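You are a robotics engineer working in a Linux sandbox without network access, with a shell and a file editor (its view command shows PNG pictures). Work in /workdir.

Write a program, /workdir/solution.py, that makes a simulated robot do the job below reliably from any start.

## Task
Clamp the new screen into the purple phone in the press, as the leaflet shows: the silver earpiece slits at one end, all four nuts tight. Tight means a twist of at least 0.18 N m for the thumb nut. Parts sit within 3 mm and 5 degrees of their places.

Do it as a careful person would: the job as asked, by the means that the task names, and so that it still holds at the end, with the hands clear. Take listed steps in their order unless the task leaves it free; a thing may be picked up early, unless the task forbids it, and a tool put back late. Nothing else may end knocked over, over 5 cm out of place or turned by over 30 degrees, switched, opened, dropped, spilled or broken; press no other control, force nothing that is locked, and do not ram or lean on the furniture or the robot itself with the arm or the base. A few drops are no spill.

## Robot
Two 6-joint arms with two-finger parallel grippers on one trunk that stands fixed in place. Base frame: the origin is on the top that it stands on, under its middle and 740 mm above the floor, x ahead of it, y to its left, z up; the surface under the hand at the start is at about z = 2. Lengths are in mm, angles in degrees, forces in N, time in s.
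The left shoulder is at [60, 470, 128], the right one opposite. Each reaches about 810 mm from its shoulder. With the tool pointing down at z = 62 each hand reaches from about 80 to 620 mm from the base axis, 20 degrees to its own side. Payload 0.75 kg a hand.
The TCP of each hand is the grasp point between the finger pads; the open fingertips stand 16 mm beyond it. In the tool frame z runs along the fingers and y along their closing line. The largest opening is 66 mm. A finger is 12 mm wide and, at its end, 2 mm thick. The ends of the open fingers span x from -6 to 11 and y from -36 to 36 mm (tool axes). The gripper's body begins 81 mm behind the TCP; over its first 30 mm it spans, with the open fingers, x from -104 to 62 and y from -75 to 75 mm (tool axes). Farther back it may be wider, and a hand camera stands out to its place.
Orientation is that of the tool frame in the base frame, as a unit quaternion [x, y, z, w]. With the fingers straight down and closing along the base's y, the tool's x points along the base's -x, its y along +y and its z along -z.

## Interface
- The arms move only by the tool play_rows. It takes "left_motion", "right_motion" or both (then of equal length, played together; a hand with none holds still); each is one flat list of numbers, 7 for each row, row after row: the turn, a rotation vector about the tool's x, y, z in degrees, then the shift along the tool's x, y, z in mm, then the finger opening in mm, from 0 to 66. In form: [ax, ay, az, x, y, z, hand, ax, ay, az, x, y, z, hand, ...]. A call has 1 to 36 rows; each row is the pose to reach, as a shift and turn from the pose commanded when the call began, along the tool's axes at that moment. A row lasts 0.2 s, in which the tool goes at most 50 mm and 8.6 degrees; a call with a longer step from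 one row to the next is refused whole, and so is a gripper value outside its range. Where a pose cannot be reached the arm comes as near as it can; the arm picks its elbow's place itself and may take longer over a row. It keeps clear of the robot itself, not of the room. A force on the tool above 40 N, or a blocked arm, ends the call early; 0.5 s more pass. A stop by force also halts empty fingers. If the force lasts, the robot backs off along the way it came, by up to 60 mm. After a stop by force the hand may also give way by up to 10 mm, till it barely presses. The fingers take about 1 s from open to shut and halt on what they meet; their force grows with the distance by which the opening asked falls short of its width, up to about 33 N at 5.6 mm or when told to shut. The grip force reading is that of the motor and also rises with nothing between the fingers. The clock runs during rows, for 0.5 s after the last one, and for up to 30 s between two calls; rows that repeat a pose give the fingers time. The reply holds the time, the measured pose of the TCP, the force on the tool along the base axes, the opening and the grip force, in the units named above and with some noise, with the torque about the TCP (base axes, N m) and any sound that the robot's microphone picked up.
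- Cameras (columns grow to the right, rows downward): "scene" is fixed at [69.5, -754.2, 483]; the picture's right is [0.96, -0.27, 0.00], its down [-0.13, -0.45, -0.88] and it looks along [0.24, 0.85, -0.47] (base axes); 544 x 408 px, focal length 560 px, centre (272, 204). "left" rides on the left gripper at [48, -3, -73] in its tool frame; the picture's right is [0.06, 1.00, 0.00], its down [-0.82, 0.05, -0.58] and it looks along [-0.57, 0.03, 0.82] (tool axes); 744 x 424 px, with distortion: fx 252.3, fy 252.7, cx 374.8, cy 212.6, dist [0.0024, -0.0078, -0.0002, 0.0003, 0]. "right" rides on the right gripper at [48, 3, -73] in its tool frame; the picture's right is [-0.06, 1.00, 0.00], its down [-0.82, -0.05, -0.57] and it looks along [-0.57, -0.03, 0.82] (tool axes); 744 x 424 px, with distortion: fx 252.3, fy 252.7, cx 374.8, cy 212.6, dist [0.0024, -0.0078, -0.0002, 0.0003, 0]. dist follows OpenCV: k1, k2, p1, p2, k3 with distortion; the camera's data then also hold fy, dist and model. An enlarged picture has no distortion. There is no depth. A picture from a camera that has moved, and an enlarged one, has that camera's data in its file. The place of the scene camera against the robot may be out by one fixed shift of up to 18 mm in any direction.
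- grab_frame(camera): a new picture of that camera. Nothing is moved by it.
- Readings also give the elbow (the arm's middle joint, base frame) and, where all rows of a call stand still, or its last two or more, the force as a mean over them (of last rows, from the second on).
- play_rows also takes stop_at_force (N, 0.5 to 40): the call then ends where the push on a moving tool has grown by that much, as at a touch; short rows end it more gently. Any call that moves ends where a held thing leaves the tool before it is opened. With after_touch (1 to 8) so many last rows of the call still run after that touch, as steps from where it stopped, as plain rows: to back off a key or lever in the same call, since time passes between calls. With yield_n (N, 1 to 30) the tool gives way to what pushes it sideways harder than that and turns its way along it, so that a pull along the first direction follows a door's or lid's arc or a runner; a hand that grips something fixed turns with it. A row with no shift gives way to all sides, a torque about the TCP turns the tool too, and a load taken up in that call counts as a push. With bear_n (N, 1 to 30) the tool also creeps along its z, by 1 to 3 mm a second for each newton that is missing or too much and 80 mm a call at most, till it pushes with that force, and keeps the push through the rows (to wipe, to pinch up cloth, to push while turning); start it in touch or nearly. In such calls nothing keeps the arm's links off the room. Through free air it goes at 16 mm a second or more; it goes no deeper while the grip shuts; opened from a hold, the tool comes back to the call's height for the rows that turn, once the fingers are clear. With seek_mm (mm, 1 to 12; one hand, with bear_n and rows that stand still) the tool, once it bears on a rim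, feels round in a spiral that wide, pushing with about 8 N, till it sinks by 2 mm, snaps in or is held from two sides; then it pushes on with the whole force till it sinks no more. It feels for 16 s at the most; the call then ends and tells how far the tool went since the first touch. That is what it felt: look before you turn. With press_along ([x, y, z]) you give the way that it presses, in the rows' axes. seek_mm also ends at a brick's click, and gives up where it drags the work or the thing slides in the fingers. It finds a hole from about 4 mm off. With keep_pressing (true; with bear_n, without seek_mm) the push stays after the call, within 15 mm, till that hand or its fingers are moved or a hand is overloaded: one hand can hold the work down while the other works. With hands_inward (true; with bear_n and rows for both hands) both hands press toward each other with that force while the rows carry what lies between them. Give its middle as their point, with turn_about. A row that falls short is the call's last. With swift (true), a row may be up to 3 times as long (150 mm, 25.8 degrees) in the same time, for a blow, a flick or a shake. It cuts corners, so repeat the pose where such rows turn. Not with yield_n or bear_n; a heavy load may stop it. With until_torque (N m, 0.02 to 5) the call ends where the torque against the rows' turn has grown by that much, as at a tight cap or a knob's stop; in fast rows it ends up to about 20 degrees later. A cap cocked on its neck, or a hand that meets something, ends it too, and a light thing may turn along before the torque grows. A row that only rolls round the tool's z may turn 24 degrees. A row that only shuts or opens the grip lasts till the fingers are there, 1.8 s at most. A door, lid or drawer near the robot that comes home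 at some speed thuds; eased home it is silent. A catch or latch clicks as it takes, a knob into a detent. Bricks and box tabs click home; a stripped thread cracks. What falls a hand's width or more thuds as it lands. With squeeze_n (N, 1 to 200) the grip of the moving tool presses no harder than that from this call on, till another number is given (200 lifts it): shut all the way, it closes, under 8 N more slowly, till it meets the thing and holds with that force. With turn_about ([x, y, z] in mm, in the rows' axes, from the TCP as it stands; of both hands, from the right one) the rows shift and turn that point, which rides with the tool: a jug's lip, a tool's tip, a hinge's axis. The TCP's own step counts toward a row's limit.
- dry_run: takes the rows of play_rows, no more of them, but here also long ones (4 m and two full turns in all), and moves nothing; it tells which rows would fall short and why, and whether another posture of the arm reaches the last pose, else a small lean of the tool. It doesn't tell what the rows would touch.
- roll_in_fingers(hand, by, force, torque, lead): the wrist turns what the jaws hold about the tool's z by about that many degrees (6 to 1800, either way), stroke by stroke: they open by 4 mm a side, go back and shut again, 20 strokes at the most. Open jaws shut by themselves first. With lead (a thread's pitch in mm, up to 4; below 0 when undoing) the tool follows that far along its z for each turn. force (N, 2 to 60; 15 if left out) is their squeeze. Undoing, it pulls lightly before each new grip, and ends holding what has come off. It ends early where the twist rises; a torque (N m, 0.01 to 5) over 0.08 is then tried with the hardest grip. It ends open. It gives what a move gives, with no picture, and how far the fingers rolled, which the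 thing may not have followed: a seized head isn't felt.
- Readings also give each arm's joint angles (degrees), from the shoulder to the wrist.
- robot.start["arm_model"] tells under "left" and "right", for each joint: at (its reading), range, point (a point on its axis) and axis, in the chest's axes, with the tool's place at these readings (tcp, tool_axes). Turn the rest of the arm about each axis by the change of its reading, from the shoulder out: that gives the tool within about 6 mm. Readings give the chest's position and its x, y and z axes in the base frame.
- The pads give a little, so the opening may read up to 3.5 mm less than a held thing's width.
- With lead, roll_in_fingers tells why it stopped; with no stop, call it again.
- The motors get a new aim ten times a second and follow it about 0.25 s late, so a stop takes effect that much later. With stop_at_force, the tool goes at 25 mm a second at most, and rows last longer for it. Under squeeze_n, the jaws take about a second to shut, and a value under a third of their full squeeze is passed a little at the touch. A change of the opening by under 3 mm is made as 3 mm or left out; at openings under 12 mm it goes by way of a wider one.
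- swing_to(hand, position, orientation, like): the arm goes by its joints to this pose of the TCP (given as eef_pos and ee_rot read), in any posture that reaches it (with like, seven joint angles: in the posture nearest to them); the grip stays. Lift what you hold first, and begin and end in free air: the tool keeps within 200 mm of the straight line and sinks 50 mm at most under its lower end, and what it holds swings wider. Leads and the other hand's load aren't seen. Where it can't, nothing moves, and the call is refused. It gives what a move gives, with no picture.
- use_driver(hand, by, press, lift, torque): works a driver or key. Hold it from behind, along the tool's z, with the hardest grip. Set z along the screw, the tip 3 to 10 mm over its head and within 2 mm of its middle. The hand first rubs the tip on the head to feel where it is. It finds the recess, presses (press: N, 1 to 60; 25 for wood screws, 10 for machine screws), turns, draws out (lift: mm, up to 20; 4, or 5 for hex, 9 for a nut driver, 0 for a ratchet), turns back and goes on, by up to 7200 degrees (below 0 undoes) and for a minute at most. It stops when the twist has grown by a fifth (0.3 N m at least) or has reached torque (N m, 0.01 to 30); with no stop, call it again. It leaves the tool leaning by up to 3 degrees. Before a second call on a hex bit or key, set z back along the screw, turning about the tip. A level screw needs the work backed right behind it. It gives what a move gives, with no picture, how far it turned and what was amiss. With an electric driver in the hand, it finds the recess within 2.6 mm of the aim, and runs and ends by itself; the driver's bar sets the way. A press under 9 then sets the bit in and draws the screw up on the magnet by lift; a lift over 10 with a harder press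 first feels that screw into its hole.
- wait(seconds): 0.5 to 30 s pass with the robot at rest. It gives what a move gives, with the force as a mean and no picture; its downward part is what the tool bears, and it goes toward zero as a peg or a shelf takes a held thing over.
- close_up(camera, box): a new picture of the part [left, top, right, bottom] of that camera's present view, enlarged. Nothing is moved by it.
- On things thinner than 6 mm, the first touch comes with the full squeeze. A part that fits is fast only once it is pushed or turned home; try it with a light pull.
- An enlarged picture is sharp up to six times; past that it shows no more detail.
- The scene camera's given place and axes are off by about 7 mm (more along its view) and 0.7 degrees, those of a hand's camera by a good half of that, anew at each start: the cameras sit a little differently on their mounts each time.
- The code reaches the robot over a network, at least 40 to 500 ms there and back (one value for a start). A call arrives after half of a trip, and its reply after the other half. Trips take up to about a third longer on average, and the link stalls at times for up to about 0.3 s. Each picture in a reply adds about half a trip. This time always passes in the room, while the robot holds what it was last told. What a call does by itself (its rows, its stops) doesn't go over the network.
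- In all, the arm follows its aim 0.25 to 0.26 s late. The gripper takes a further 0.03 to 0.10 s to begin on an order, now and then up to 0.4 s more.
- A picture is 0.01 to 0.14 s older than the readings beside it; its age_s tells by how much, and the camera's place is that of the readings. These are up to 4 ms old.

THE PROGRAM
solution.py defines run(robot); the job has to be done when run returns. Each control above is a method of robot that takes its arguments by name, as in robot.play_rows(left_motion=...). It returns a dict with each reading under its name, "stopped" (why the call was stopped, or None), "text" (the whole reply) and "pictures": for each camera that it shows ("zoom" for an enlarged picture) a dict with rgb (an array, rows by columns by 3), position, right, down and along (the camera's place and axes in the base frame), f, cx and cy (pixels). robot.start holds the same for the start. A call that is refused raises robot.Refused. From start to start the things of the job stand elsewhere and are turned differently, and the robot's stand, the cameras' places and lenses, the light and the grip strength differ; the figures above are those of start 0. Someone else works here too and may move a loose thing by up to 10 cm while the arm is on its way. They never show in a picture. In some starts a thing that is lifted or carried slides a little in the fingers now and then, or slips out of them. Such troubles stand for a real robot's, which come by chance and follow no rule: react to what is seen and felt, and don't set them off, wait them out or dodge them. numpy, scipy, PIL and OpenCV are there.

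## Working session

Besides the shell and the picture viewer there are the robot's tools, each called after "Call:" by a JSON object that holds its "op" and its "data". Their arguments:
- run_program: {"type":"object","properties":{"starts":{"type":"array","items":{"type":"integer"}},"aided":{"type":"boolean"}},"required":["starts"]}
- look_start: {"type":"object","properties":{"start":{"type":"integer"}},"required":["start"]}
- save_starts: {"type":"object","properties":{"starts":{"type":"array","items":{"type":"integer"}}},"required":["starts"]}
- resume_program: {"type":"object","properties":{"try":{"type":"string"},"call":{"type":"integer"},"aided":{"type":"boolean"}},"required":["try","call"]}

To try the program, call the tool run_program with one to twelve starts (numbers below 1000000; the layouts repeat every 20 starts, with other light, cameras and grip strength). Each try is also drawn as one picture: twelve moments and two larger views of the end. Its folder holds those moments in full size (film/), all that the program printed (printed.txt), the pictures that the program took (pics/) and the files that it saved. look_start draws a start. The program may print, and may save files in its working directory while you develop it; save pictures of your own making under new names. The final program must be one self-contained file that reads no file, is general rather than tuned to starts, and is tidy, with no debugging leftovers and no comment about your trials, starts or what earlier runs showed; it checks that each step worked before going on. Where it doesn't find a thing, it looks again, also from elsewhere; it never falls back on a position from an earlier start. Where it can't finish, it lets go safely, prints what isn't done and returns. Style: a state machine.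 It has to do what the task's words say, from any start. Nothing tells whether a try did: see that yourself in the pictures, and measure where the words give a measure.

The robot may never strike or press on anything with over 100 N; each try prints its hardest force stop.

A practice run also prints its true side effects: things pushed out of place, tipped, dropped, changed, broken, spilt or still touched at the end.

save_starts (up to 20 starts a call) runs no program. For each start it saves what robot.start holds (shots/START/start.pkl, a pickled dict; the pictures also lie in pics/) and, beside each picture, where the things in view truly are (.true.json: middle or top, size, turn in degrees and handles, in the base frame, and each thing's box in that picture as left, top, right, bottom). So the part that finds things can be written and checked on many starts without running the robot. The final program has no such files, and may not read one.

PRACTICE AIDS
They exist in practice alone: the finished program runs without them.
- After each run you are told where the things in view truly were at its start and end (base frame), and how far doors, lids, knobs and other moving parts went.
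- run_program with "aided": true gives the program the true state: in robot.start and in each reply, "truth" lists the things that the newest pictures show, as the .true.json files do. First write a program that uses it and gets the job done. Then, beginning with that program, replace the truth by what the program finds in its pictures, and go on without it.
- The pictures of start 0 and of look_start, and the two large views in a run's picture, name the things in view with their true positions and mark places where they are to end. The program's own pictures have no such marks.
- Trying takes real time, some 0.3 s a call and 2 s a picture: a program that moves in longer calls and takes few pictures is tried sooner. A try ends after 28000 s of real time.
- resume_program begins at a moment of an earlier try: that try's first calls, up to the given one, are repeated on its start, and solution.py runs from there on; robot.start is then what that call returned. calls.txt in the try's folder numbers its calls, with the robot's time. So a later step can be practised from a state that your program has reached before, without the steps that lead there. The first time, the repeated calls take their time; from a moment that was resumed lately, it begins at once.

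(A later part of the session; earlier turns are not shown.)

```bash
cd /workdir && wc -l src/* && cat src/h_job.py
```

```text
   96 src/a_geom.py
   89 src/b_shapes.py
  194 src/c_vision.py
  297 src/d_arm.py
  215 src/e_parts.py
  202 src/f_bench.py
  100 src/g_plan.py
  413 src/h_job.py
 1606 total
# ---------------------------------------------------------------------------------------------
# The job
# ---------------------------------------------------------------------------------------------

MOST_SETBACKS, MOST_SEARCHES, MOST_TRIES, MOST_STROKES, MOST_ROUNDS = 40, 3, 3, 12, 12

# Views of the press for an arm's calibration: bearing from the shoulder's side, distance, height.
PRESS_VIEWS = ((0, 150, 260), (0, 215, 140), (55, 150, 150), (125, 70, 150), (0, 60, 125), (-55, 140, 150), (-125, 70, 190))
SURVEY_SPOTS = ((-20, 240), (150, 240), (160, 60), (160, -90), (150, -230), (-20, -230), (-90, 0))

# Limits to a part's misplacement: what is aimed at, and what the task allows.
WELL_PLACED, PLACED = (2.2, 2.2, 3.0, 3.0), (3.0, 3.0, 5.0, 5.0)

CROSSWISE, NUT_GAP, WOUND_BACK, WOUND_UP = (0, 2, 1, 3), 38.0, -150.0, 165.0
SNUG_TORQUE, TIGHT_TORQUE = 0.12, 0.22


class Job:
    """The state machine. Each state is a method that returns the next one, or None at the end."""

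    def __init__(self, robot):
        self.robot = robot
        self.arms = [Arm(robot, 'left'), Arm(robot, 'right')]
        self.bench = Bench(self.arms, flat(250, 60, PRESS_TOP))
        self.calibrated, self.setbacks, self.searches = False, 0, 0
        self.carry, self.holding, self.target, self.source = None, False, None, None
        self.strokes, self.run_down_nuts, self.tight_nuts, self.rounds = 0, set(), set(), 0

    def run(self, state=None):
        state = state or self.prepare
        while state:
            try:
                state = state()
            except (Setback, self.robot.Refused) as trouble:
                print(f'Setback in {state.__name__}: {trouble}')
                self.setbacks += 1
                state = self.recover if self.setbacks < MOST_SETBACKS + 5 else None
        self.report()

    @property
    def at_hand(self):
        """The arm at work, the part that it deals with and that part's kind."""
        return self.carry.arm, self.carry.part, self.carry.part.kind

    # Getting to know the bench

    def prepare(self):
        for arm in self.arms:
            arm.errors = np.zeros(len(ERROR_SPREAD))
            arm.follow(np.linspace(arm.q, arm.joints_for(self.bench.resting_pose(arm)), 12)[1:])
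        for arm in self.arms:
            for opening in (40, 60, 24, 50):
                arm.set_fingers(opening)
                if arm.find_fingers():
                    break
            else:
                raise Setback(f'the {arm.name} camera does not show the fingers')
        return self.measure_arms

    def measure_arms(self):
        """Looks at the press from all round with each arm, and learns the arms' errors from that."""
        bench, sightings = self.bench, []
        for arm in self.arms:
            bench.take_over(arm)
            arm.opening, overviews, found = WIDEST, [], 0
            for bearing, distance, height in PRESS_VIEWS:
                self.view_press(arm, bearing, distance, height if found else 260)
                sighting = self.sight_press(arm, *((30, 4, 12) if found else (60 if sightings else 160, 12, 24)))
                if sighting:
                    sightings.append(sighting)
                    found += 1
                    bench.set_station(calibrate(self.arms, sightings, bench.press))
                if height > 180:
                    overviews.append(arm.shoot())
            if found < 5:
                raise Setback(f'the {arm.name} camera has not seen the press often enough')
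            bench.balance(arm, overviews)
        self.calibrated = True
        return self.survey

    def view_press(self, arm, bearing, distance, height):
        """Goes to a view of the press, less far round it where the arm is too short or has no room."""
        centre = self.bench.origin
        lean = np.clip(np.degrees(np.arctan2(distance + 40, height + 70)) - 20, -15, 25)
        for share in (1, 0.85, 0.7, 0.55):
            toward = np.degrees(np.arctan2(*(centre - arm.shoulder)[1::-1])) + share * bearing * arm.side
            hand = hand_down(centre + rz(toward) @ (-distance, 0, height), toward, lean)
            if arm.reaches(hand) and clearance(hand, WIDEST, self.bench.obstacles()) > 10:
                break
        self.bench.travel(arm, self.bench.nearest_allowed(arm, hand))

    def sight_press(self, arm, radius, turn, rise):
        """A sighting of the press for the calibration, or None."""
        corners = list(itertools.product((-70 - radius, 70 + radius), (-100 - radius, 100 + radius), (0,)))
        shot = arm.shoot(apply(self.bench.press, corners))
        fit = search_press(shot, self.bench.press, radius, turn, rise,
                           lambda fit: fit.quality > 0.75 and fit.count > 70 and fit.share('line') > 0.5)
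        if fit is None:
            return None
        doubt = np.linalg.inv(fit.information + 1e-6 * np.eye(6)) + np.diag([0.04] * 3 + [0.2] * 3) ** 2
        return arm, arm.q, inverse(shot.camera) @ fit.frame, np.linalg.cholesky(np.linalg.inv(doubt)).T

    def survey(self):
        """Looks over the bench until all parts are known, each time from other sides."""
        for spot in SURVEY_SPOTS:
            if self.bench.missing(*LEAFLET_ORDER):
                self.bench.look_over(self.bench.origin + (*spot, 0), (0, 70, -70)[self.searches % 3])
        self.bench.disturbed = True
        self.searches += 1
        return self.choose

    def seek(self):
        """Forgets the part at hand, which is not where it should be, and looks for it round there."""
        bench, (_, part, kind) = self.bench, self.at_hand
        print(f'The {kind.name} is not where it should be.')
        spot = apply(part.frame_in(bench.press), kind.shape.middle)
        spot[2] = min(spot[2], 40)
        bench.parts.remove(part)
        self.carry, self.setbacks = None, self.setbacks + 1
        for turn in (0, 90):
            if bench.missing(kind):
                bench.look_over(spot, turn)
            if bench.missing(kind):
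                bench.identify(bench.nearer_arm(spot), (kind,), spot, 10 + 0.6 * kind.shape.radius)
        return self.choose

    # One trip of a part

    def choose(self):
        """Picks the next thing to do, in the leaflet's order."""
        kind = next((kind for kind in LEAFLET_ORDER if self.bench.open_places(kind)), None)
        self.carry = None
        if self.setbacks >= MOST_SETBACKS:
            return self.finish
        if kind is None:
            return self.run_down
        if self.bench.missing(kind) and self.searches < MOST_SEARCHES:
            return self.survey
        self.carry = next_carry(self.bench, kind)
        return self.approach if self.carry else self.finish

    def approach(self):
        arm, part, kind = self.at_hand
        planned, over_top = part.frame, kind.height - kind.tips
        self.bench.take_over(arm)
        arm.opening = min(kind.width + FINGER_ROOM, WIDEST)
        self.bench.travel(arm, self.bench.nearest_allowed(arm, raised(self.taking_pose(), over_top + 35)))
        if not self.see_part(14, 12):
            return self.seek
        if not part.inspected and self.bench.place_near(part) is not None:
            return self.inspect
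        if (kind.misplacement(part.frame, planned) > (8, 9, 9, 8)).any():
            self.setbacks += 1
            return self.choose
        arm.move(raised(self.taking_pose(), over_top + 9))
        if not self.see_part(4, 3):
            return self.seek
        arm.hover(raised(self.taking_pose(), over_top + 2), 1.0, tries=4)
        return self.grasp

    def see_part(self, radius, turn):
        """Finds the part anew within radius and turn of where it lay. Returns whether it is there."""
        arm, part, kind = self.at_hand
        shot = arm.shoot(kind.box(part.frame, radius + 4))
        shot.solids = PRESS.solids_at(self.bench.press) + self.bench.solids(without=part)
        fit = locate(shot, kind, part.frame, radius, turn)
        if fit.quality > 0.5:
            part.frame = fit.frame
        return fit.quality > 0.5

    def taking_pose(self):
        """The hand's pose for the grip; in the press, its tips stay over what the part sinks into."""
        _, part, kind = self.at_hand
        hand = part.stance @ self.carry.grip
        if kind.floor and self.bench.place_near(part) is not None:
            return raised(hand, max(PRESS_TOP + kind.places[0][2, 3] + kind.floor + 0.6 - hand[2, 3], 0))
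        return hand

    def grasp(self):
        arm, part, kind = self.at_hand
        over = arm.lower(self.taking_pose(), np.clip(0.3 * (kind.height - kind.tips), 0.65, 1.5))
        if over > 2.5:
            raise Setback(f'the fingers did not get down beside the {kind.name}')
        part.inspected = False
        arm.set_fingers(0, squeeze_n=kind.squeeze)
        if not kind.fills(arm.width):
            raise Setback(f'the fingers did not close on the {kind.name}')
        self.holding, self.source = True, part.stance
        self.carry.grip = raised(self.carry.grip, arm.hand[2, 3] - (part.stance @ self.carry.grip)[2, 3])
        rise = 20 if self.bench.place_near(part) is None else kind.entry + 8
        arm.move(self.bench.nearest_allowed(arm, raised(arm.hand, rise)), pace=6)
        return self.bring

    def bring(self):
        arm, _, kind = self.at_hand
        self.target = self.bench.press @ self.carry.goal @ self.carry.grip
        rise = 14 + kind.entry * (self.carry.place is not None)
        self.bench.travel(arm, self.bench.nearest_allowed(arm, raised(self.target, rise)))
        return self.put_down if self.carry.place is None else self.align

    def put_down(self):
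        """Sets the part on a spot outside the press."""
        self.carry.arm.hover(raised(self.target, 5), 2.0, tries=2)
        self.carry.arm.sink(raised(self.target, -1.5), pace=2)
        return self.release

    def align(self):
        """Brings the part right over its place, by what the camera shows of it and of the press."""
        arm, _, kind = self.at_hand
        for within in (1.0, 0.5):
            held = self.see_grip()
            press = self.see_press(arm.shoot(gap=kind.width), held)
            self.target = press @ self.carry.goal @ self.carry.grip
            if np.linalg.norm(gap_between(self.target, arm.hand)[3:5]) > 20:
                raise Setback('the press has moved')
            arm.hover(raised(self.target, kind.entry + 2.5), within)
        return self.insert

    def see_grip(self):
        """Finds anew how the part lies in the fingers, where it may have slid or swung. Returns its pose."""
        arm, _, kind = self.at_hand
        best = None
        for radius, swings in ((5, (0,)), (15, (0, 8, -8, 16, -16))):
            if best is None or best.quality < 0.65:
                shot = arm.shoot(kind.box(arm.hand @ inverse(self.carry.grip), radius + 1), gap=kind.width)
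                fits = [locate(shot, kind, arm.hand @ pose(ry(swing), (0, 0, 0)) @ inverse(self.carry.grip),
                               radius, 0, (2, 2, 2, 2, 2, 2)) for swing in swings]
                best = max(fits + [best] * (best is not None), key=lambda fit: fit.quality)
        if best.quality < 0.5:
            raise Setback(f'the {kind.name} is not seen in the fingers')
        self.carry.grip = inverse(best.frame) @ arm.hand
        return best.frame

    def see_press(self, shot, frame):
        """The press's pose as a shot shows it, behind the part at hand in the given pose."""
        bench, (_, part, kind) = self.bench, self.at_hand
        shot.solids = bench.solids(without=part, margin=1) + kind.shape.solids_at(frame, 1.5)
        fit = locate_press(shot, bench.press)
        if fit.quality < 0.5:
            shot.solids = kind.shape.solids_at(frame, 1.5)
            fit = search_press(shot, bench.press, 110, 20, 0, lambda fit: fit.share('top') > 0.75
                               and fit.spread.max() < 0.8 and abs(fit.frame[2, 3] - PRESS_TOP) < 2.5)
        if fit is None:
            raise Setback('the press is not seen where it stood')
        bench.press = flat(*fit.frame[:2, 3], PRESS_TOP, yaw_of(fit.frame))
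        return fit.frame

    def insert(self):
        """Lowers the part into what guides it and then home, with a wiggle where it catches."""
        arm, _, kind = self.at_hand
        home = max(kind.floor - self.carry.grip[2, 3], 0)
        for height in [kind.entry - 3.5] * (kind.entry > 5) + [home]:
            level = raised(self.target, height)
            arm.sink(raised(level, -1.5), pace=2)
            for sizes in ((1.5, 2), (2.5, 4), None):
                if arm.hand[2, 3] - level[2, 3] < (1.0 if height > home else min(0.55 * kind.entry, 2.5)):
                    break
                if sizes is None or kind is SCREEN:
                    raise Setback(f'the {kind.name} does not go in')
                arm.wiggle(*sizes)
        side, _, _, turn = kind.misplacement(*(hand @ inverse(self.carry.grip) for hand in (arm.hand, self.target)))
        if kind is SCREEN and self.carry.tries < MOST_TRIES and side + 0.7 * turn > 0.7:
            self.carry.tries += 1
            arm.move(raised(arm.hand, 8), pace=4)
            return self.align
        return self.release

    def release(self):
        arm, part, kind = self.at_hand
        arm.set_fingers(kind.width + 8)
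        self.holding, part.frame = False, arm.hand @ inverse(self.carry.grip)
        return self.inspect

    def inspect(self):
        """Looks at how the part lies. It counts as placed where it sits well; else it is taken again."""
        bench, (arm, part, kind) = self.bench, self.at_hand
        height = max(part.frame[2, 3] + kind.height + 15, 77)
        arm.move(bench.nearest_allowed(arm, raised(arm.hand, height - arm.hand[2, 3])), pace=8)
        if kind is SCREEN:
            arm.move(bench.nearest_allowed(arm, arm.hand @ flat(x=15)))
        if not (self.see_part(6, 6) or self.see_part(16, 18)):
            return self.seek
        place = bench.place_near(part)
        if place is not None:
            seen = inverse(self.see_press(arm.shoot(), part.frame)) @ part.frame
            goal = bench.place_for(kind, place)
            misplacement = kind.misplacement(seen, goal)
            well = self.screen_sits(goal) if kind is SCREEN else (misplacement < WELL_PLACED).all()
            if well or part.tries + 1 >= MOST_TRIES and (misplacement < PLACED).all():
                part.place, part.frame, self.searches = place, flat(*seen[:2, 3], goal[2, 3], yaw_of(seen)), 0
                return self.choose
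            print(f'The {kind.name} does not sit well.')
            part.tries += 1
        part.inspected = True
        self.setbacks += self.carry.place is not None
        return self.choose

    def screen_sits(self, goal):
        phone = self.bench.press @ goal @ inverse(SCREEN.places[0]) @ PHONE.places[0]
        return screen_seated(self.carry.arm.shoot(PHONE.box(phone, 5)), phone)

    # The nuts

    def run_down(self):
        """Gives the next nut one stroke, until each is just on its spacer."""
        place = next((place for place in CROSSWISE if place not in self.run_down_nuts), None)
        if place is None:
            return self.tighten
        if self.strokes >= MOST_STROKES:
            return self.finish
        height = self.reach_nut(place)
        if height is None:
            return self.seek
        wanted = 360 * (height - 0.1) / PITCH
        turned, snug = self.turn_nut(wanted, 22, SNUG_TORQUE, NUT.squeeze) if wanted > 45 else (0, False)
        self.strokes += 1
        if turned > wanted - 110 or snug and height - PITCH * turned / 360 < 2.5:
            self.run_down_nuts.add(place)
            self.strokes = 0
        return self.run_down

    def tighten(self):
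        """One crosswise round over the nuts. They are tight when none of them turns any farther."""
        self.tight_nuts = set()
        self.rounds += 1
        for place in CROSSWISE:
            if self.reach_nut(place) is None:
                return self.seek
            turned, stopped = self.turn_nut(90, 5, TIGHT_TORQUE, 200)
            if stopped and turned < 25:
                self.tight_nuts.add(place)
        return self.finish if len(self.tight_nuts) == len(BOLTS) or self.rounds >= MOST_ROUNDS else self.tighten

    def reach_nut(self, place):
        """Brings the open fingers round a nut. Returns how far it is over its seat, or None if it is gone."""
        bench, arm = self.bench, self.bench.nearer_arm(self.bench.press[:3, 3])
        nut = next(part for part in bench.parts if part.kind is NUT and part.place == place)
        self.carry, guess = Carry(0, arm, nut), nut.frame_in(bench.press)
        if np.linalg.norm(arm.hand[:3, 3] - guess[:3, 3]) > 14:
            bench.take_over(arm)
            arm.opening = NUT_GAP
            bench.travel(arm, raised(self.turning_pose(guess), 30))
        for radius in (4, 22):
            fit = locate(arm.shoot(NUT.box(guess, radius + 4)), NUT, guess, radius, 15, (2, 2, 3, 3, 3, 4))
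            height = fit.frame[2, 3] - PRESS_TOP - NUT_SEAT
            if fit.quality > 0.55 and height > -5:
                bench.press = flat(*(fit.frame[:2, 3] - guess[:2, 3])) @ bench.press
                nut.frame = flat(*nut.frame[:2, 3], NUT_SEAT + height)
                arm.hover(self.turning_pose(fit.frame), 1.0, tries=3)
                return height
        self.run_down_nuts.discard(place)
        return None

    def turning_pose(self, nut):
        """The hand's pose round a nut: deep, square to its flats, and with the wrist wound back."""
        hands = [hand_down(nut[:3, 3] - 3 * UP, yaw_of(nut) + yaw) for yaw in range(0, 360, NUT.period)]
        return min(hands, key=lambda hand: abs(self.carry.arm.joints_for(hand)[5] - WOUND_BACK))

    def turn_nut(self, most, pace, torque, squeeze):
        """Grips the nut, turns it, lets go and winds back. Returns the turn and whether the torque ended it."""
        arm = self.carry.arm
        arm.set_fingers(0, squeeze_n=squeeze)
        start = arm.q[5]
        stopped = NUT.fills(arm.width) and arm.roll(min(most, WOUND_UP - start), pace, dip=0.7, until_torque=torque)
        if not NUT.fills(arm.width):
            raise Setback('the fingers have no hold on the thumb nut')
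        turned = arm.q[5] - start
        arm.set_fingers(NUT_GAP)
        back = NUT.period * round((arm.q[5] - WOUND_BACK) / NUT.period)
        if back and arm.roll(-back):
            raise Setback('the open fingers met something while winding back')
        return turned, bool(stopped)

    # Setbacks, and the end

    def recover(self):
        """Lifts the hand clear. A part that it still holds is brought anew, or at last put back."""
        if not self.calibrated:
            return self.prepare if self.setbacks < MOST_TRIES else self.finish
        if self.carry is None:
            return self.choose
        bench, carry, (arm, part, kind) = self.bench, self.carry, self.at_hand
        bench.mishaps.append(arm.hand)
        if self.holding:
            arm.set_fingers(0)
        dropped = self.holding and arm.width < kind.width - 12
        if dropped:
            self.holding, part.frame = False, levelled(arm.hand @ inverse(carry.grip))
        if not self.holding:
            arm.set_fingers(kind.width + FINGER_ROOM)
        if arm.hand[2, 3] < TRAVEL_HEIGHT - 10:
            arm.move(bench.nearest_allowed(arm, raised(arm.hand, 20)), pace=6)
        if not self.holding:
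            return self.seek if dropped else self.choose
        carry.tries += 1
        if carry.tries > MOST_TRIES or self.setbacks >= MOST_SETBACKS:
            carry.goal, carry.place = inverse(bench.press) @ self.source, None
        return self.bring

    def finish(self):
        self.carry = None
        for arm in self.arms:
            self.bench.park(arm)

    def report(self):
        undone = [f'{len(self.bench.open_places(kind))} x {kind.name} to place'
                  for kind in LEAFLET_ORDER if self.bench.open_places(kind)]
        undone += [f'{len(BOLTS) - len(self.tight_nuts)} x {NUT.name} to tighten'] * (len(self.tight_nuts) < len(BOLTS))
        print('Not done: ' + ', '.join(undone) + '.' if undone else 'Done: the screen is clamped and all four nuts are tight.')


def run(robot):
    Job(robot).run()
```

```bash
cd /workdir && cat src/d_arm.py
```

```text
# ---------------------------------------------------------------------------------------------
# The arms. A hand's frame has the tool's axes and lies on the roll axis, level with the fingertips.
# ---------------------------------------------------------------------------------------------

UPPER_ARM, FOREARM, WRIST = np.array([59.5, 0.0, 300.0]), 300.0, 199.75
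TIP_BEYOND, TIP_ASIDE, WIDEST = 17.2, 4.2, 66.0
JOINT_LOW, JOINT_HIGH = np.array([-120, -90, 20, -80, 12, -172]), np.array([120, 66, 172, 80, 122, 172])
JOINT_LEVER = np.radians([450, 450, 400, 217, 217, 60])
JOINT_FRICTION = np.array([0.25, 0.66, 0.42, 0.12, 0.22, 0.28])
JOINT_SAG = np.array([0, 0.17, 0.16, 1.0, 1.0, 0])
SIDEWAYS = np.array([1, 0, 0, 1, 0, 1])

# What the readings miss: joint offsets, bending under weight, the hand's turn and shift, the base's tilt.
ERROR_SPREAD = np.r_[1.2, 1.2, 1.2, 2.5, 2.5, 2.5, 0.1, 0.1, 0.3, 0.3, 0.4, 0.4, 0.4, 1.2, 1.2, 1.2, 0.3, 0.3]


class Setback(Exception):
    """A step did not work out, and has to be begun anew."""


def tool_at(q):
    """The TCP's pose, from the shoulder, at the joint angles q."""
    upper = rz(q[0]) @ ry(q[1])
    fore = upper @ ry(q[2])
    axes = fore @ rz(q[3]) @ ry(q[4]) @ rz(q[5])
    return pose(axes, upper @ UPPER_ARM + FOREARM * fore[:, 2] + WRIST * axes[:, 2])


def joints_at(tool):
    """The elbow-up joint angles for a TCP pose; out of reach, the elbow comes out straight."""
    wrist, upper = tool[:3, 3] - WRIST * tool[:3, 2], np.linalg.norm(UPPER_ARM)
    bend = np.arccos(np.clip((wrist @ wrist - upper ** 2 - FOREARM ** 2) / (2 * upper * FOREARM), -1, 1))
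    crank = np.arctan2(UPPER_ARM[0], UPPER_ARM[2])
    rise = np.arctan2(np.hypot(*wrist[:2]), wrist[2]) - np.arctan2(np.sin(bend), upper / FOREARM + np.cos(bend))
    q = np.degrees([np.arctan2(wrist[1], wrist[0]), rise - crank, bend + crank])
    rest = (rz(q[0]) @ ry(q[1] + q[2])).T @ tool[:3, :3]
    pitch = np.arccos(np.clip(rest[2, 2], -1, 1))
    return np.r_[q, np.degrees([np.arctan2(rest[1, 2], rest[0, 2]), pitch, np.arctan2(rest[2, 1], -rest[2, 0])])]


def weight_torques(q):
    """The torque in N m that the arm's weight puts on each joint."""
    (s1, sf, s3, s4), (c1, cf, c3, c4) = (f(np.radians([q[1], q[1] + q[2], q[3], q[4]])) for f in (np.sin, np.cos))
    elbow = 3.44 * sf + 0.7 * (cf * c3 * s4 + sf * c4)
    return np.array([0, 0.94 * c1 + 5.85 * s1 + elbow, elbow, -0.7 * sf * s3 * s4, 0.7 * (sf * c3 * c4 + cf * s4), 0])


def finger_edges(gap):
    """The fingers' edges that the hand's own camera sees, in the hand's frame."""
    shape, faces = Shape(), (-UP, -UP)
    for side in (1, -1):
        def spot(x, y, z=0.0):
            return np.array([TIP_ASIDE + x, side * (gap / 2 + y), z])
        shape.edge(spot(4.2, -0.065), spot(-4.2, -0.065), faces, 0.8)
        shape.edge(spot(-5.5, 0, -1.5), spot(-17.33, 3.31, -34), faces, 2.0)
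        shape.edge(spot(5.23, 2.28, -1.5), spot(9.35, 12.95, -24), faces, 1.5)
    return shape


class Arm:
    """One arm with its gripper and camera, moved by what is known of its errors and its joints' friction."""

    def __init__(self, robot, name):
        self.robot, self.name = robot, name
        self.side = side = 1 if name == 'left' else -1
        self.shoulder = np.array([60.0, 470.0 * side, 128.0])
        axes = [[0.0593 * side, -0.8174, -0.5729], [0.9982, 0.0491 * side, 0.0332 * side], [0, -0.5739, 0.8189]]
        self.lens = pose(Rotation.from_matrix(axes).as_matrix(), (48, -3 * side, -73 - TIP_BEYOND))
        picture = robot.start['pictures'][name]
        self.focal, self.centre = picture['f'], np.array([picture['cx'], picture['cy']])
        self.half_size = np.array(picture['rgb'].shape[1::-1]) / 2
        self.gain = np.full(3, 170.0 / np.percentile(picture['rgb'], 75))
        self.errors = np.zeros(len(ERROR_SPREAD))
        self.bias, self.trim = np.zeros(6), np.zeros(6)
        self.read(robot.start)
        self.opening, self.aim, self.slack = WIDEST, None, np.zeros(3)

    # The model

    def fixings(self, errors):
        base = pose(turn_of((*errors[16:18], 0)), self.shoulder)
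        return base, pose(turn_of(errors[10:13]), errors[13:16] + TIP_BEYOND * UP)

    def hand_at(self, q, errors=None):
        errors = self.errors if errors is None else errors
        base, tips = self.fixings(errors)
        return base @ tool_at(q + errors[:6] + np.r_[0, errors[6:10], 0] * weight_torques(q)) @ tips

    def joints_for(self, hand):
        base, tips = self.fixings(self.errors)
        q = joints_at(inverse(base) @ hand @ inverse(tips)) - self.errors[:6]
        return q - np.r_[0, self.errors[6:10], 0] * weight_torques(q)

    def reaches(self, hand):
        q = self.joints_for(hand)
        return ((q > JOINT_LOW) & (q < JOINT_HIGH)).all() and q[2] + self.errors[2] > 15

    @property
    def hand(self):
        return self.hand_at(self.q)

    def read(self, reply):
        angles = np.delete(reply[self.name + '_joint angles'], 2) * np.where(SIDEWAYS, -self.side, 1)
        self.q = joints_at(pose(tool_at(angles)[:3, :3], reply[self.name + '_eef_pos'] - self.shoulder))
        self.width = reply[self.name + '_grip_width']
        return reply

    # Moves

    def resting_aim(self, q):
        """The command under which no joint is urged away from q."""
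        return q + self.bias - JOINT_SAG * weight_torques(q)

    def take_aim(self):
        """Commands the present pose anew, so that the pose which rows start from is known."""
        aim = self.resting_aim(self.q)
        tool = flat(*self.shoulder) @ tool_at(aim)
        turn = Rotation.from_matrix(tool[:3, :3]).as_quat()
        self.read(self.robot.swing_to(hand=self.name, position=tool[:3, 3].tolist(), orientation=turn.tolist()))
        self.aim = aim

    def play(self, aims, **options):
        """Commands the joint angles one after the other, a row each."""
        if self.aim is None:
            self.take_aim()
        steps = [self.aim]
        for aim in aims:
            leap = np.abs(gap_between(tool_at(aim), tool_at(steps[-1])))
            parts = int(max(np.linalg.norm(leap[:3]) / 8, np.linalg.norm(leap[3:]) / 46)) + 1
            steps += list(np.linspace(steps[-1], aim, parts + 1)[1:])
        for first in range(1, len(steps), 36):
            shifts = [inverse(tool_at(self.aim)) @ tool_at(aim) for aim in steps[first:first + 36]]
            rows = np.concatenate([np.r_[vector_of(shift[:3, :3]), shift[:3, 3], self.opening] for shift in shifts])
            reply = self.read(self.robot.play_rows(**{self.name + '_motion': rows.tolist()}, **options))
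            self.aim = steps[first + len(shifts) - 1]
            if reply['stopped']:
                self.aim = None
                raise Setback(f'the {self.name} arm was stopped: {reply["stopped"]}')
            if 'out of reach' in reply['text']:
                self.take_aim()

    def follow(self, path, free=True):
        """Leads the joints along a path against their friction; in free air it learns from the miss."""
        moving = np.abs(np.array(path) - self.q).max(0) * JOINT_LEVER > 0.2
        path = np.where(moving, path, self.q)
        ways = np.sign(np.diff(path, axis=0, prepend=[self.q]))
        aims = [self.resting_aim(q) + way * JOINT_FRICTION for q, way in zip(path, ways)]
        self.play(aims + aims[-1:] + [self.resting_aim(path[-1])])
        if free:
            self.bias += 0.15 * np.clip(path[-1] - self.q, -0.4, 0.4) * moving

    def straight(self, start, end, pace):
        """The joint path of a straight move between two hand poses, pace mm a row."""
        gap = gap_between(end, start)
        rows = int(max(np.linalg.norm(gap[:3]) / 6, np.linalg.norm(gap[3:]) / pace)) + 1
        return [self.joints_for(nudged(start, gap * share)) for share in np.arange(1, rows + 1) / rows]

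    def move(self, hand, pace=15.0, free=True):
        if not self.reaches(hand):
            raise Setback(f'the {self.name} arm cannot reach a pose')
        self.follow(self.straight(self.hand, hand, pace), free)

    def hover(self, hand, within, tries=6):
        """Comes down to a pose, each joint always from the same side, until it is met within so many mm.

        The joints stay loaded, so that `sink` can go on from here without any lost motion.
        """
        if not self.reaches(hand):
            raise Setback(f'the {self.name} arm cannot reach a pose')
        q, top = self.joints_for(hand), self.joints_for(raised(hand, 6))
        ways = np.sign(q - top + 0.03 * SIDEWAYS)[[5, 1, 2, 3, 4, 5]]
        path = [top - 0.3 * ways * SIDEWAYS] * 2 + [top, (top + q) / 2, q]
        for attempt in range(tries):
            back = np.sign(path[0] - self.q)
            self.play([self.resting_aim(step) + self.trim + way * JOINT_FRICTION
                       for step, way in zip(path, [back, back, ways, ways, ways])])
            self.trim += max(0.8 / (attempt + 1), 0.35) * np.clip(q - self.q, -0.6, 0.6)
            miss = gap_between(hand, self.hand)
            if np.linalg.norm(miss * (0.5, 0.5, 1, 1, 1, 0.25)) < within * (1 + 0.1 * attempt):
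                break
        outward, spot = rz(q[0])[:, 0], tool_at(q)[:3, 3]
        amends = 0.6 * (miss[3:] @ outward * outward + miss[5] * UP)
        easing = np.radians(ways[0] * JOINT_FRICTION[0]) * np.cross(UP, spot)
        self.slack = tool_at(self.aim)[:3, 3] - spot + amends - easing

    def sink(self, hand, pace=3.0):
        """Goes on from a hover to a pose under it, by a pure shift. Returns how far the hand stays over it."""
        start, end = tool_at(self.aim), tool_at(self.joints_for(hand))[:3, 3] + self.slack
        rows = int(np.linalg.norm(end - start[:3, 3]) / pace) + 1
        self.play([joints_at(pose(start[:3, :3], spot)) for spot in np.linspace(start[:3, 3], end, rows + 1)[1:]])
        return self.hand[2, 3] - hand[2, 3]

    def lower(self, hand, within):
        """Sinks to a pose, and on by what is missing until it is less than `within` over it. Returns that height."""
        extra = -0.4
        while True:
            over = self.sink(raised(hand, -extra)) - extra
            if over < within or extra > 2.5:
                return over
            extra += np.clip(over, 0.8, 1.5)

    def wiggle(self, radial, tangential):
        """Circles the command level round its place, so that a part which bears on an edge slides off it."""
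        start = tool_at(self.aim)
        angles = np.radians(np.arange(180, 541, 45))
        circle = np.c_[radial * np.cos(angles), tangential * np.sin(angles), 0 * angles] @ rz(self.q[0]).T
        self.play([joints_at(flat(*step) @ start) for step in (*circle, np.zeros(3))])

    def roll(self, by, pace=22.0, dip=0.0, **options):
        """Dips the hand and turns the wrist alone, pace degrees a row. Returns why it was stopped, or None."""
        if self.aim is None:
            self.take_aim()
        turns = np.linspace(0, by, min(int(abs(by) / pace) + 2, 36))
        rows = [value for turn in turns for value in (0, 0, turn, 0, 0, dip, self.opening)]
        reply = self.read(self.robot.play_rows(**{self.name + '_motion': rows}, **options))
        followed = not reply['stopped'] and 'out of reach' not in reply['text']
        self.aim = joints_at(tool_at(self.aim) @ flat(z=dip, yaw=by)) if followed else None
        return reply['stopped']

    def set_fingers(self, opening, **options):
        """Opens or shuts the fingers, with the arm at ease where it is."""
        self.opening = min(opening, WIDEST)
        if self.aim is None:
            self.read(self.robot.play_rows(**{self.name + '_motion': [0] * 6 + [self.opening]}, **options))
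        else:
            self.play([self.resting_aim(self.q)], **options)

    # Pictures

    def shoot(self, points=None, gap=None):
        """A picture from the hand's camera, enlarged round some points if given; gap is that of the fingers."""
        if points is None:
            picture = self.robot.grab_frame(camera=self.name)['pictures'][self.name]
        else:
            local = apply(inverse(self.hand @ self.lens), points)
            pixels = self.focal * local[:, :2] / np.maximum(local[:, 2:], 20) + self.centre
            low, high = (np.clip(end, 0, 2 * self.half_size) for end in (pixels.min(0), pixels.max(0)))
            half = np.clip(max((high - low) / 2 / self.half_size), 1 / 5, 0.99) * self.half_size
            middle = np.clip((low + high) / 2, half, 2 * self.half_size - half)
            box = np.r_[middle - half, middle + half].clip(0).tolist()
            picture = self.robot.close_up(camera=self.name, box=box)['pictures']['zoom']
        shot = Shot(picture, self.gain, self.hand @ self.lens)
        if gap != 0:
            self.mask_fingers(shot, self.width if gap is None else gap)
        return shot

    def mask_fingers(self, shot, gap):
        outline = np.array([(6, -0.8, 1), (-6, -0.8, 1), (-20.6, 3.2, -40), (13.3, 21.4, -40), (13.3, 50, -40), (6, 2.4, 1)])
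        for side in (1, -1):
            corners = apply(self.hand, (outline + (TIP_ASIDE, gap / 2, 0)) * (1, side, 1))
            near, far, inner, knee, wide, outer = shot.pixels(corners)
            down, out = 12 * (inner - far), 12 * (wide - knee)
            shot.mask([near, far, far + down, knee + out + down, knee + out, knee, outer])

    def find_fingers(self):
        """Finds where the camera truly sits against the fingertips. Returns whether they were seen well."""
        shape = finger_edges(self.width)
        shot = self.shoot(apply(self.hand, [(0, y, z) for y in (-45, 45) for z in (-20, 20)]), gap=0)
        shot.camera = pose(rx(180), (0, 0, 0)) @ self.lens
        guesses = [pose(rx(180), shot.camera[:3, 2] * depth) for depth in np.arange(-24, 25, 1.5)]
        fits = [Fit([shot], shape, guess, (0.1, 0.1, 0.1, 9, 9, 9))
                for _, guess in match(shot, shape, guesses, 14, 0.5)[:4]]
        best = max(fits, key=lambda fit: fit.count)
        if best.quality > 0.6:
            self.lens = flat(*-(rx(180) @ best.frame[:3, 3])) @ self.lens
        return best.quality > 0.6


def calibrate(arms, sightings, press):
    """Solves for the arms' errors and the press's pose, so that all sightings of the press agree.

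    A sighting is (arm, joint angles, the press's pose in the camera's frame, weights of its six misfits).
    """
    count = len(ERROR_SPREAD)

    def unpack(values):
        errors = {arm.name: values[3 + k * count:3 + (k + 1) * count] for k, arm in enumerate(arms)}
        return flat(*values[:2], press[2, 3], values[2]), errors

    def misfits(values):
        guess, errors = unpack(values)
        return np.concatenate([weights @ gap_between(arm.hand_at(q, errors[arm.name]) @ arm.lens @ seen, guess)
                               for arm, q, seen, weights in sightings])

    values = np.concatenate([[*press[:2, 3], yaw_of(press)]] + [arm.errors for arm in arms])
    prior = np.r_[np.zeros(3), np.tile(ERROR_SPREAD, len(arms)) ** -2]
    for sweep in range(4):
        misfit = misfits(values)
        slopes = np.array([misfits(values + 1e-4 * step) - misfit for step in np.eye(len(values))]).T / 1e-4
        size = np.linalg.norm(misfit.reshape(-1, 6), axis=1)
        trust = np.repeat(1 / (1 + (size / 4) ** 2 * (sweep > 1)), 6)
        normal = slopes.T @ (trust[:, None] * slopes) + np.diag(prior)
        values = values - np.linalg.solve(normal, slopes.T @ (trust * misfit) + prior * values)
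    press, errors = unpack(values)
    for arm in arms:
        arm.errors = errors[arm.name]
    return press
```

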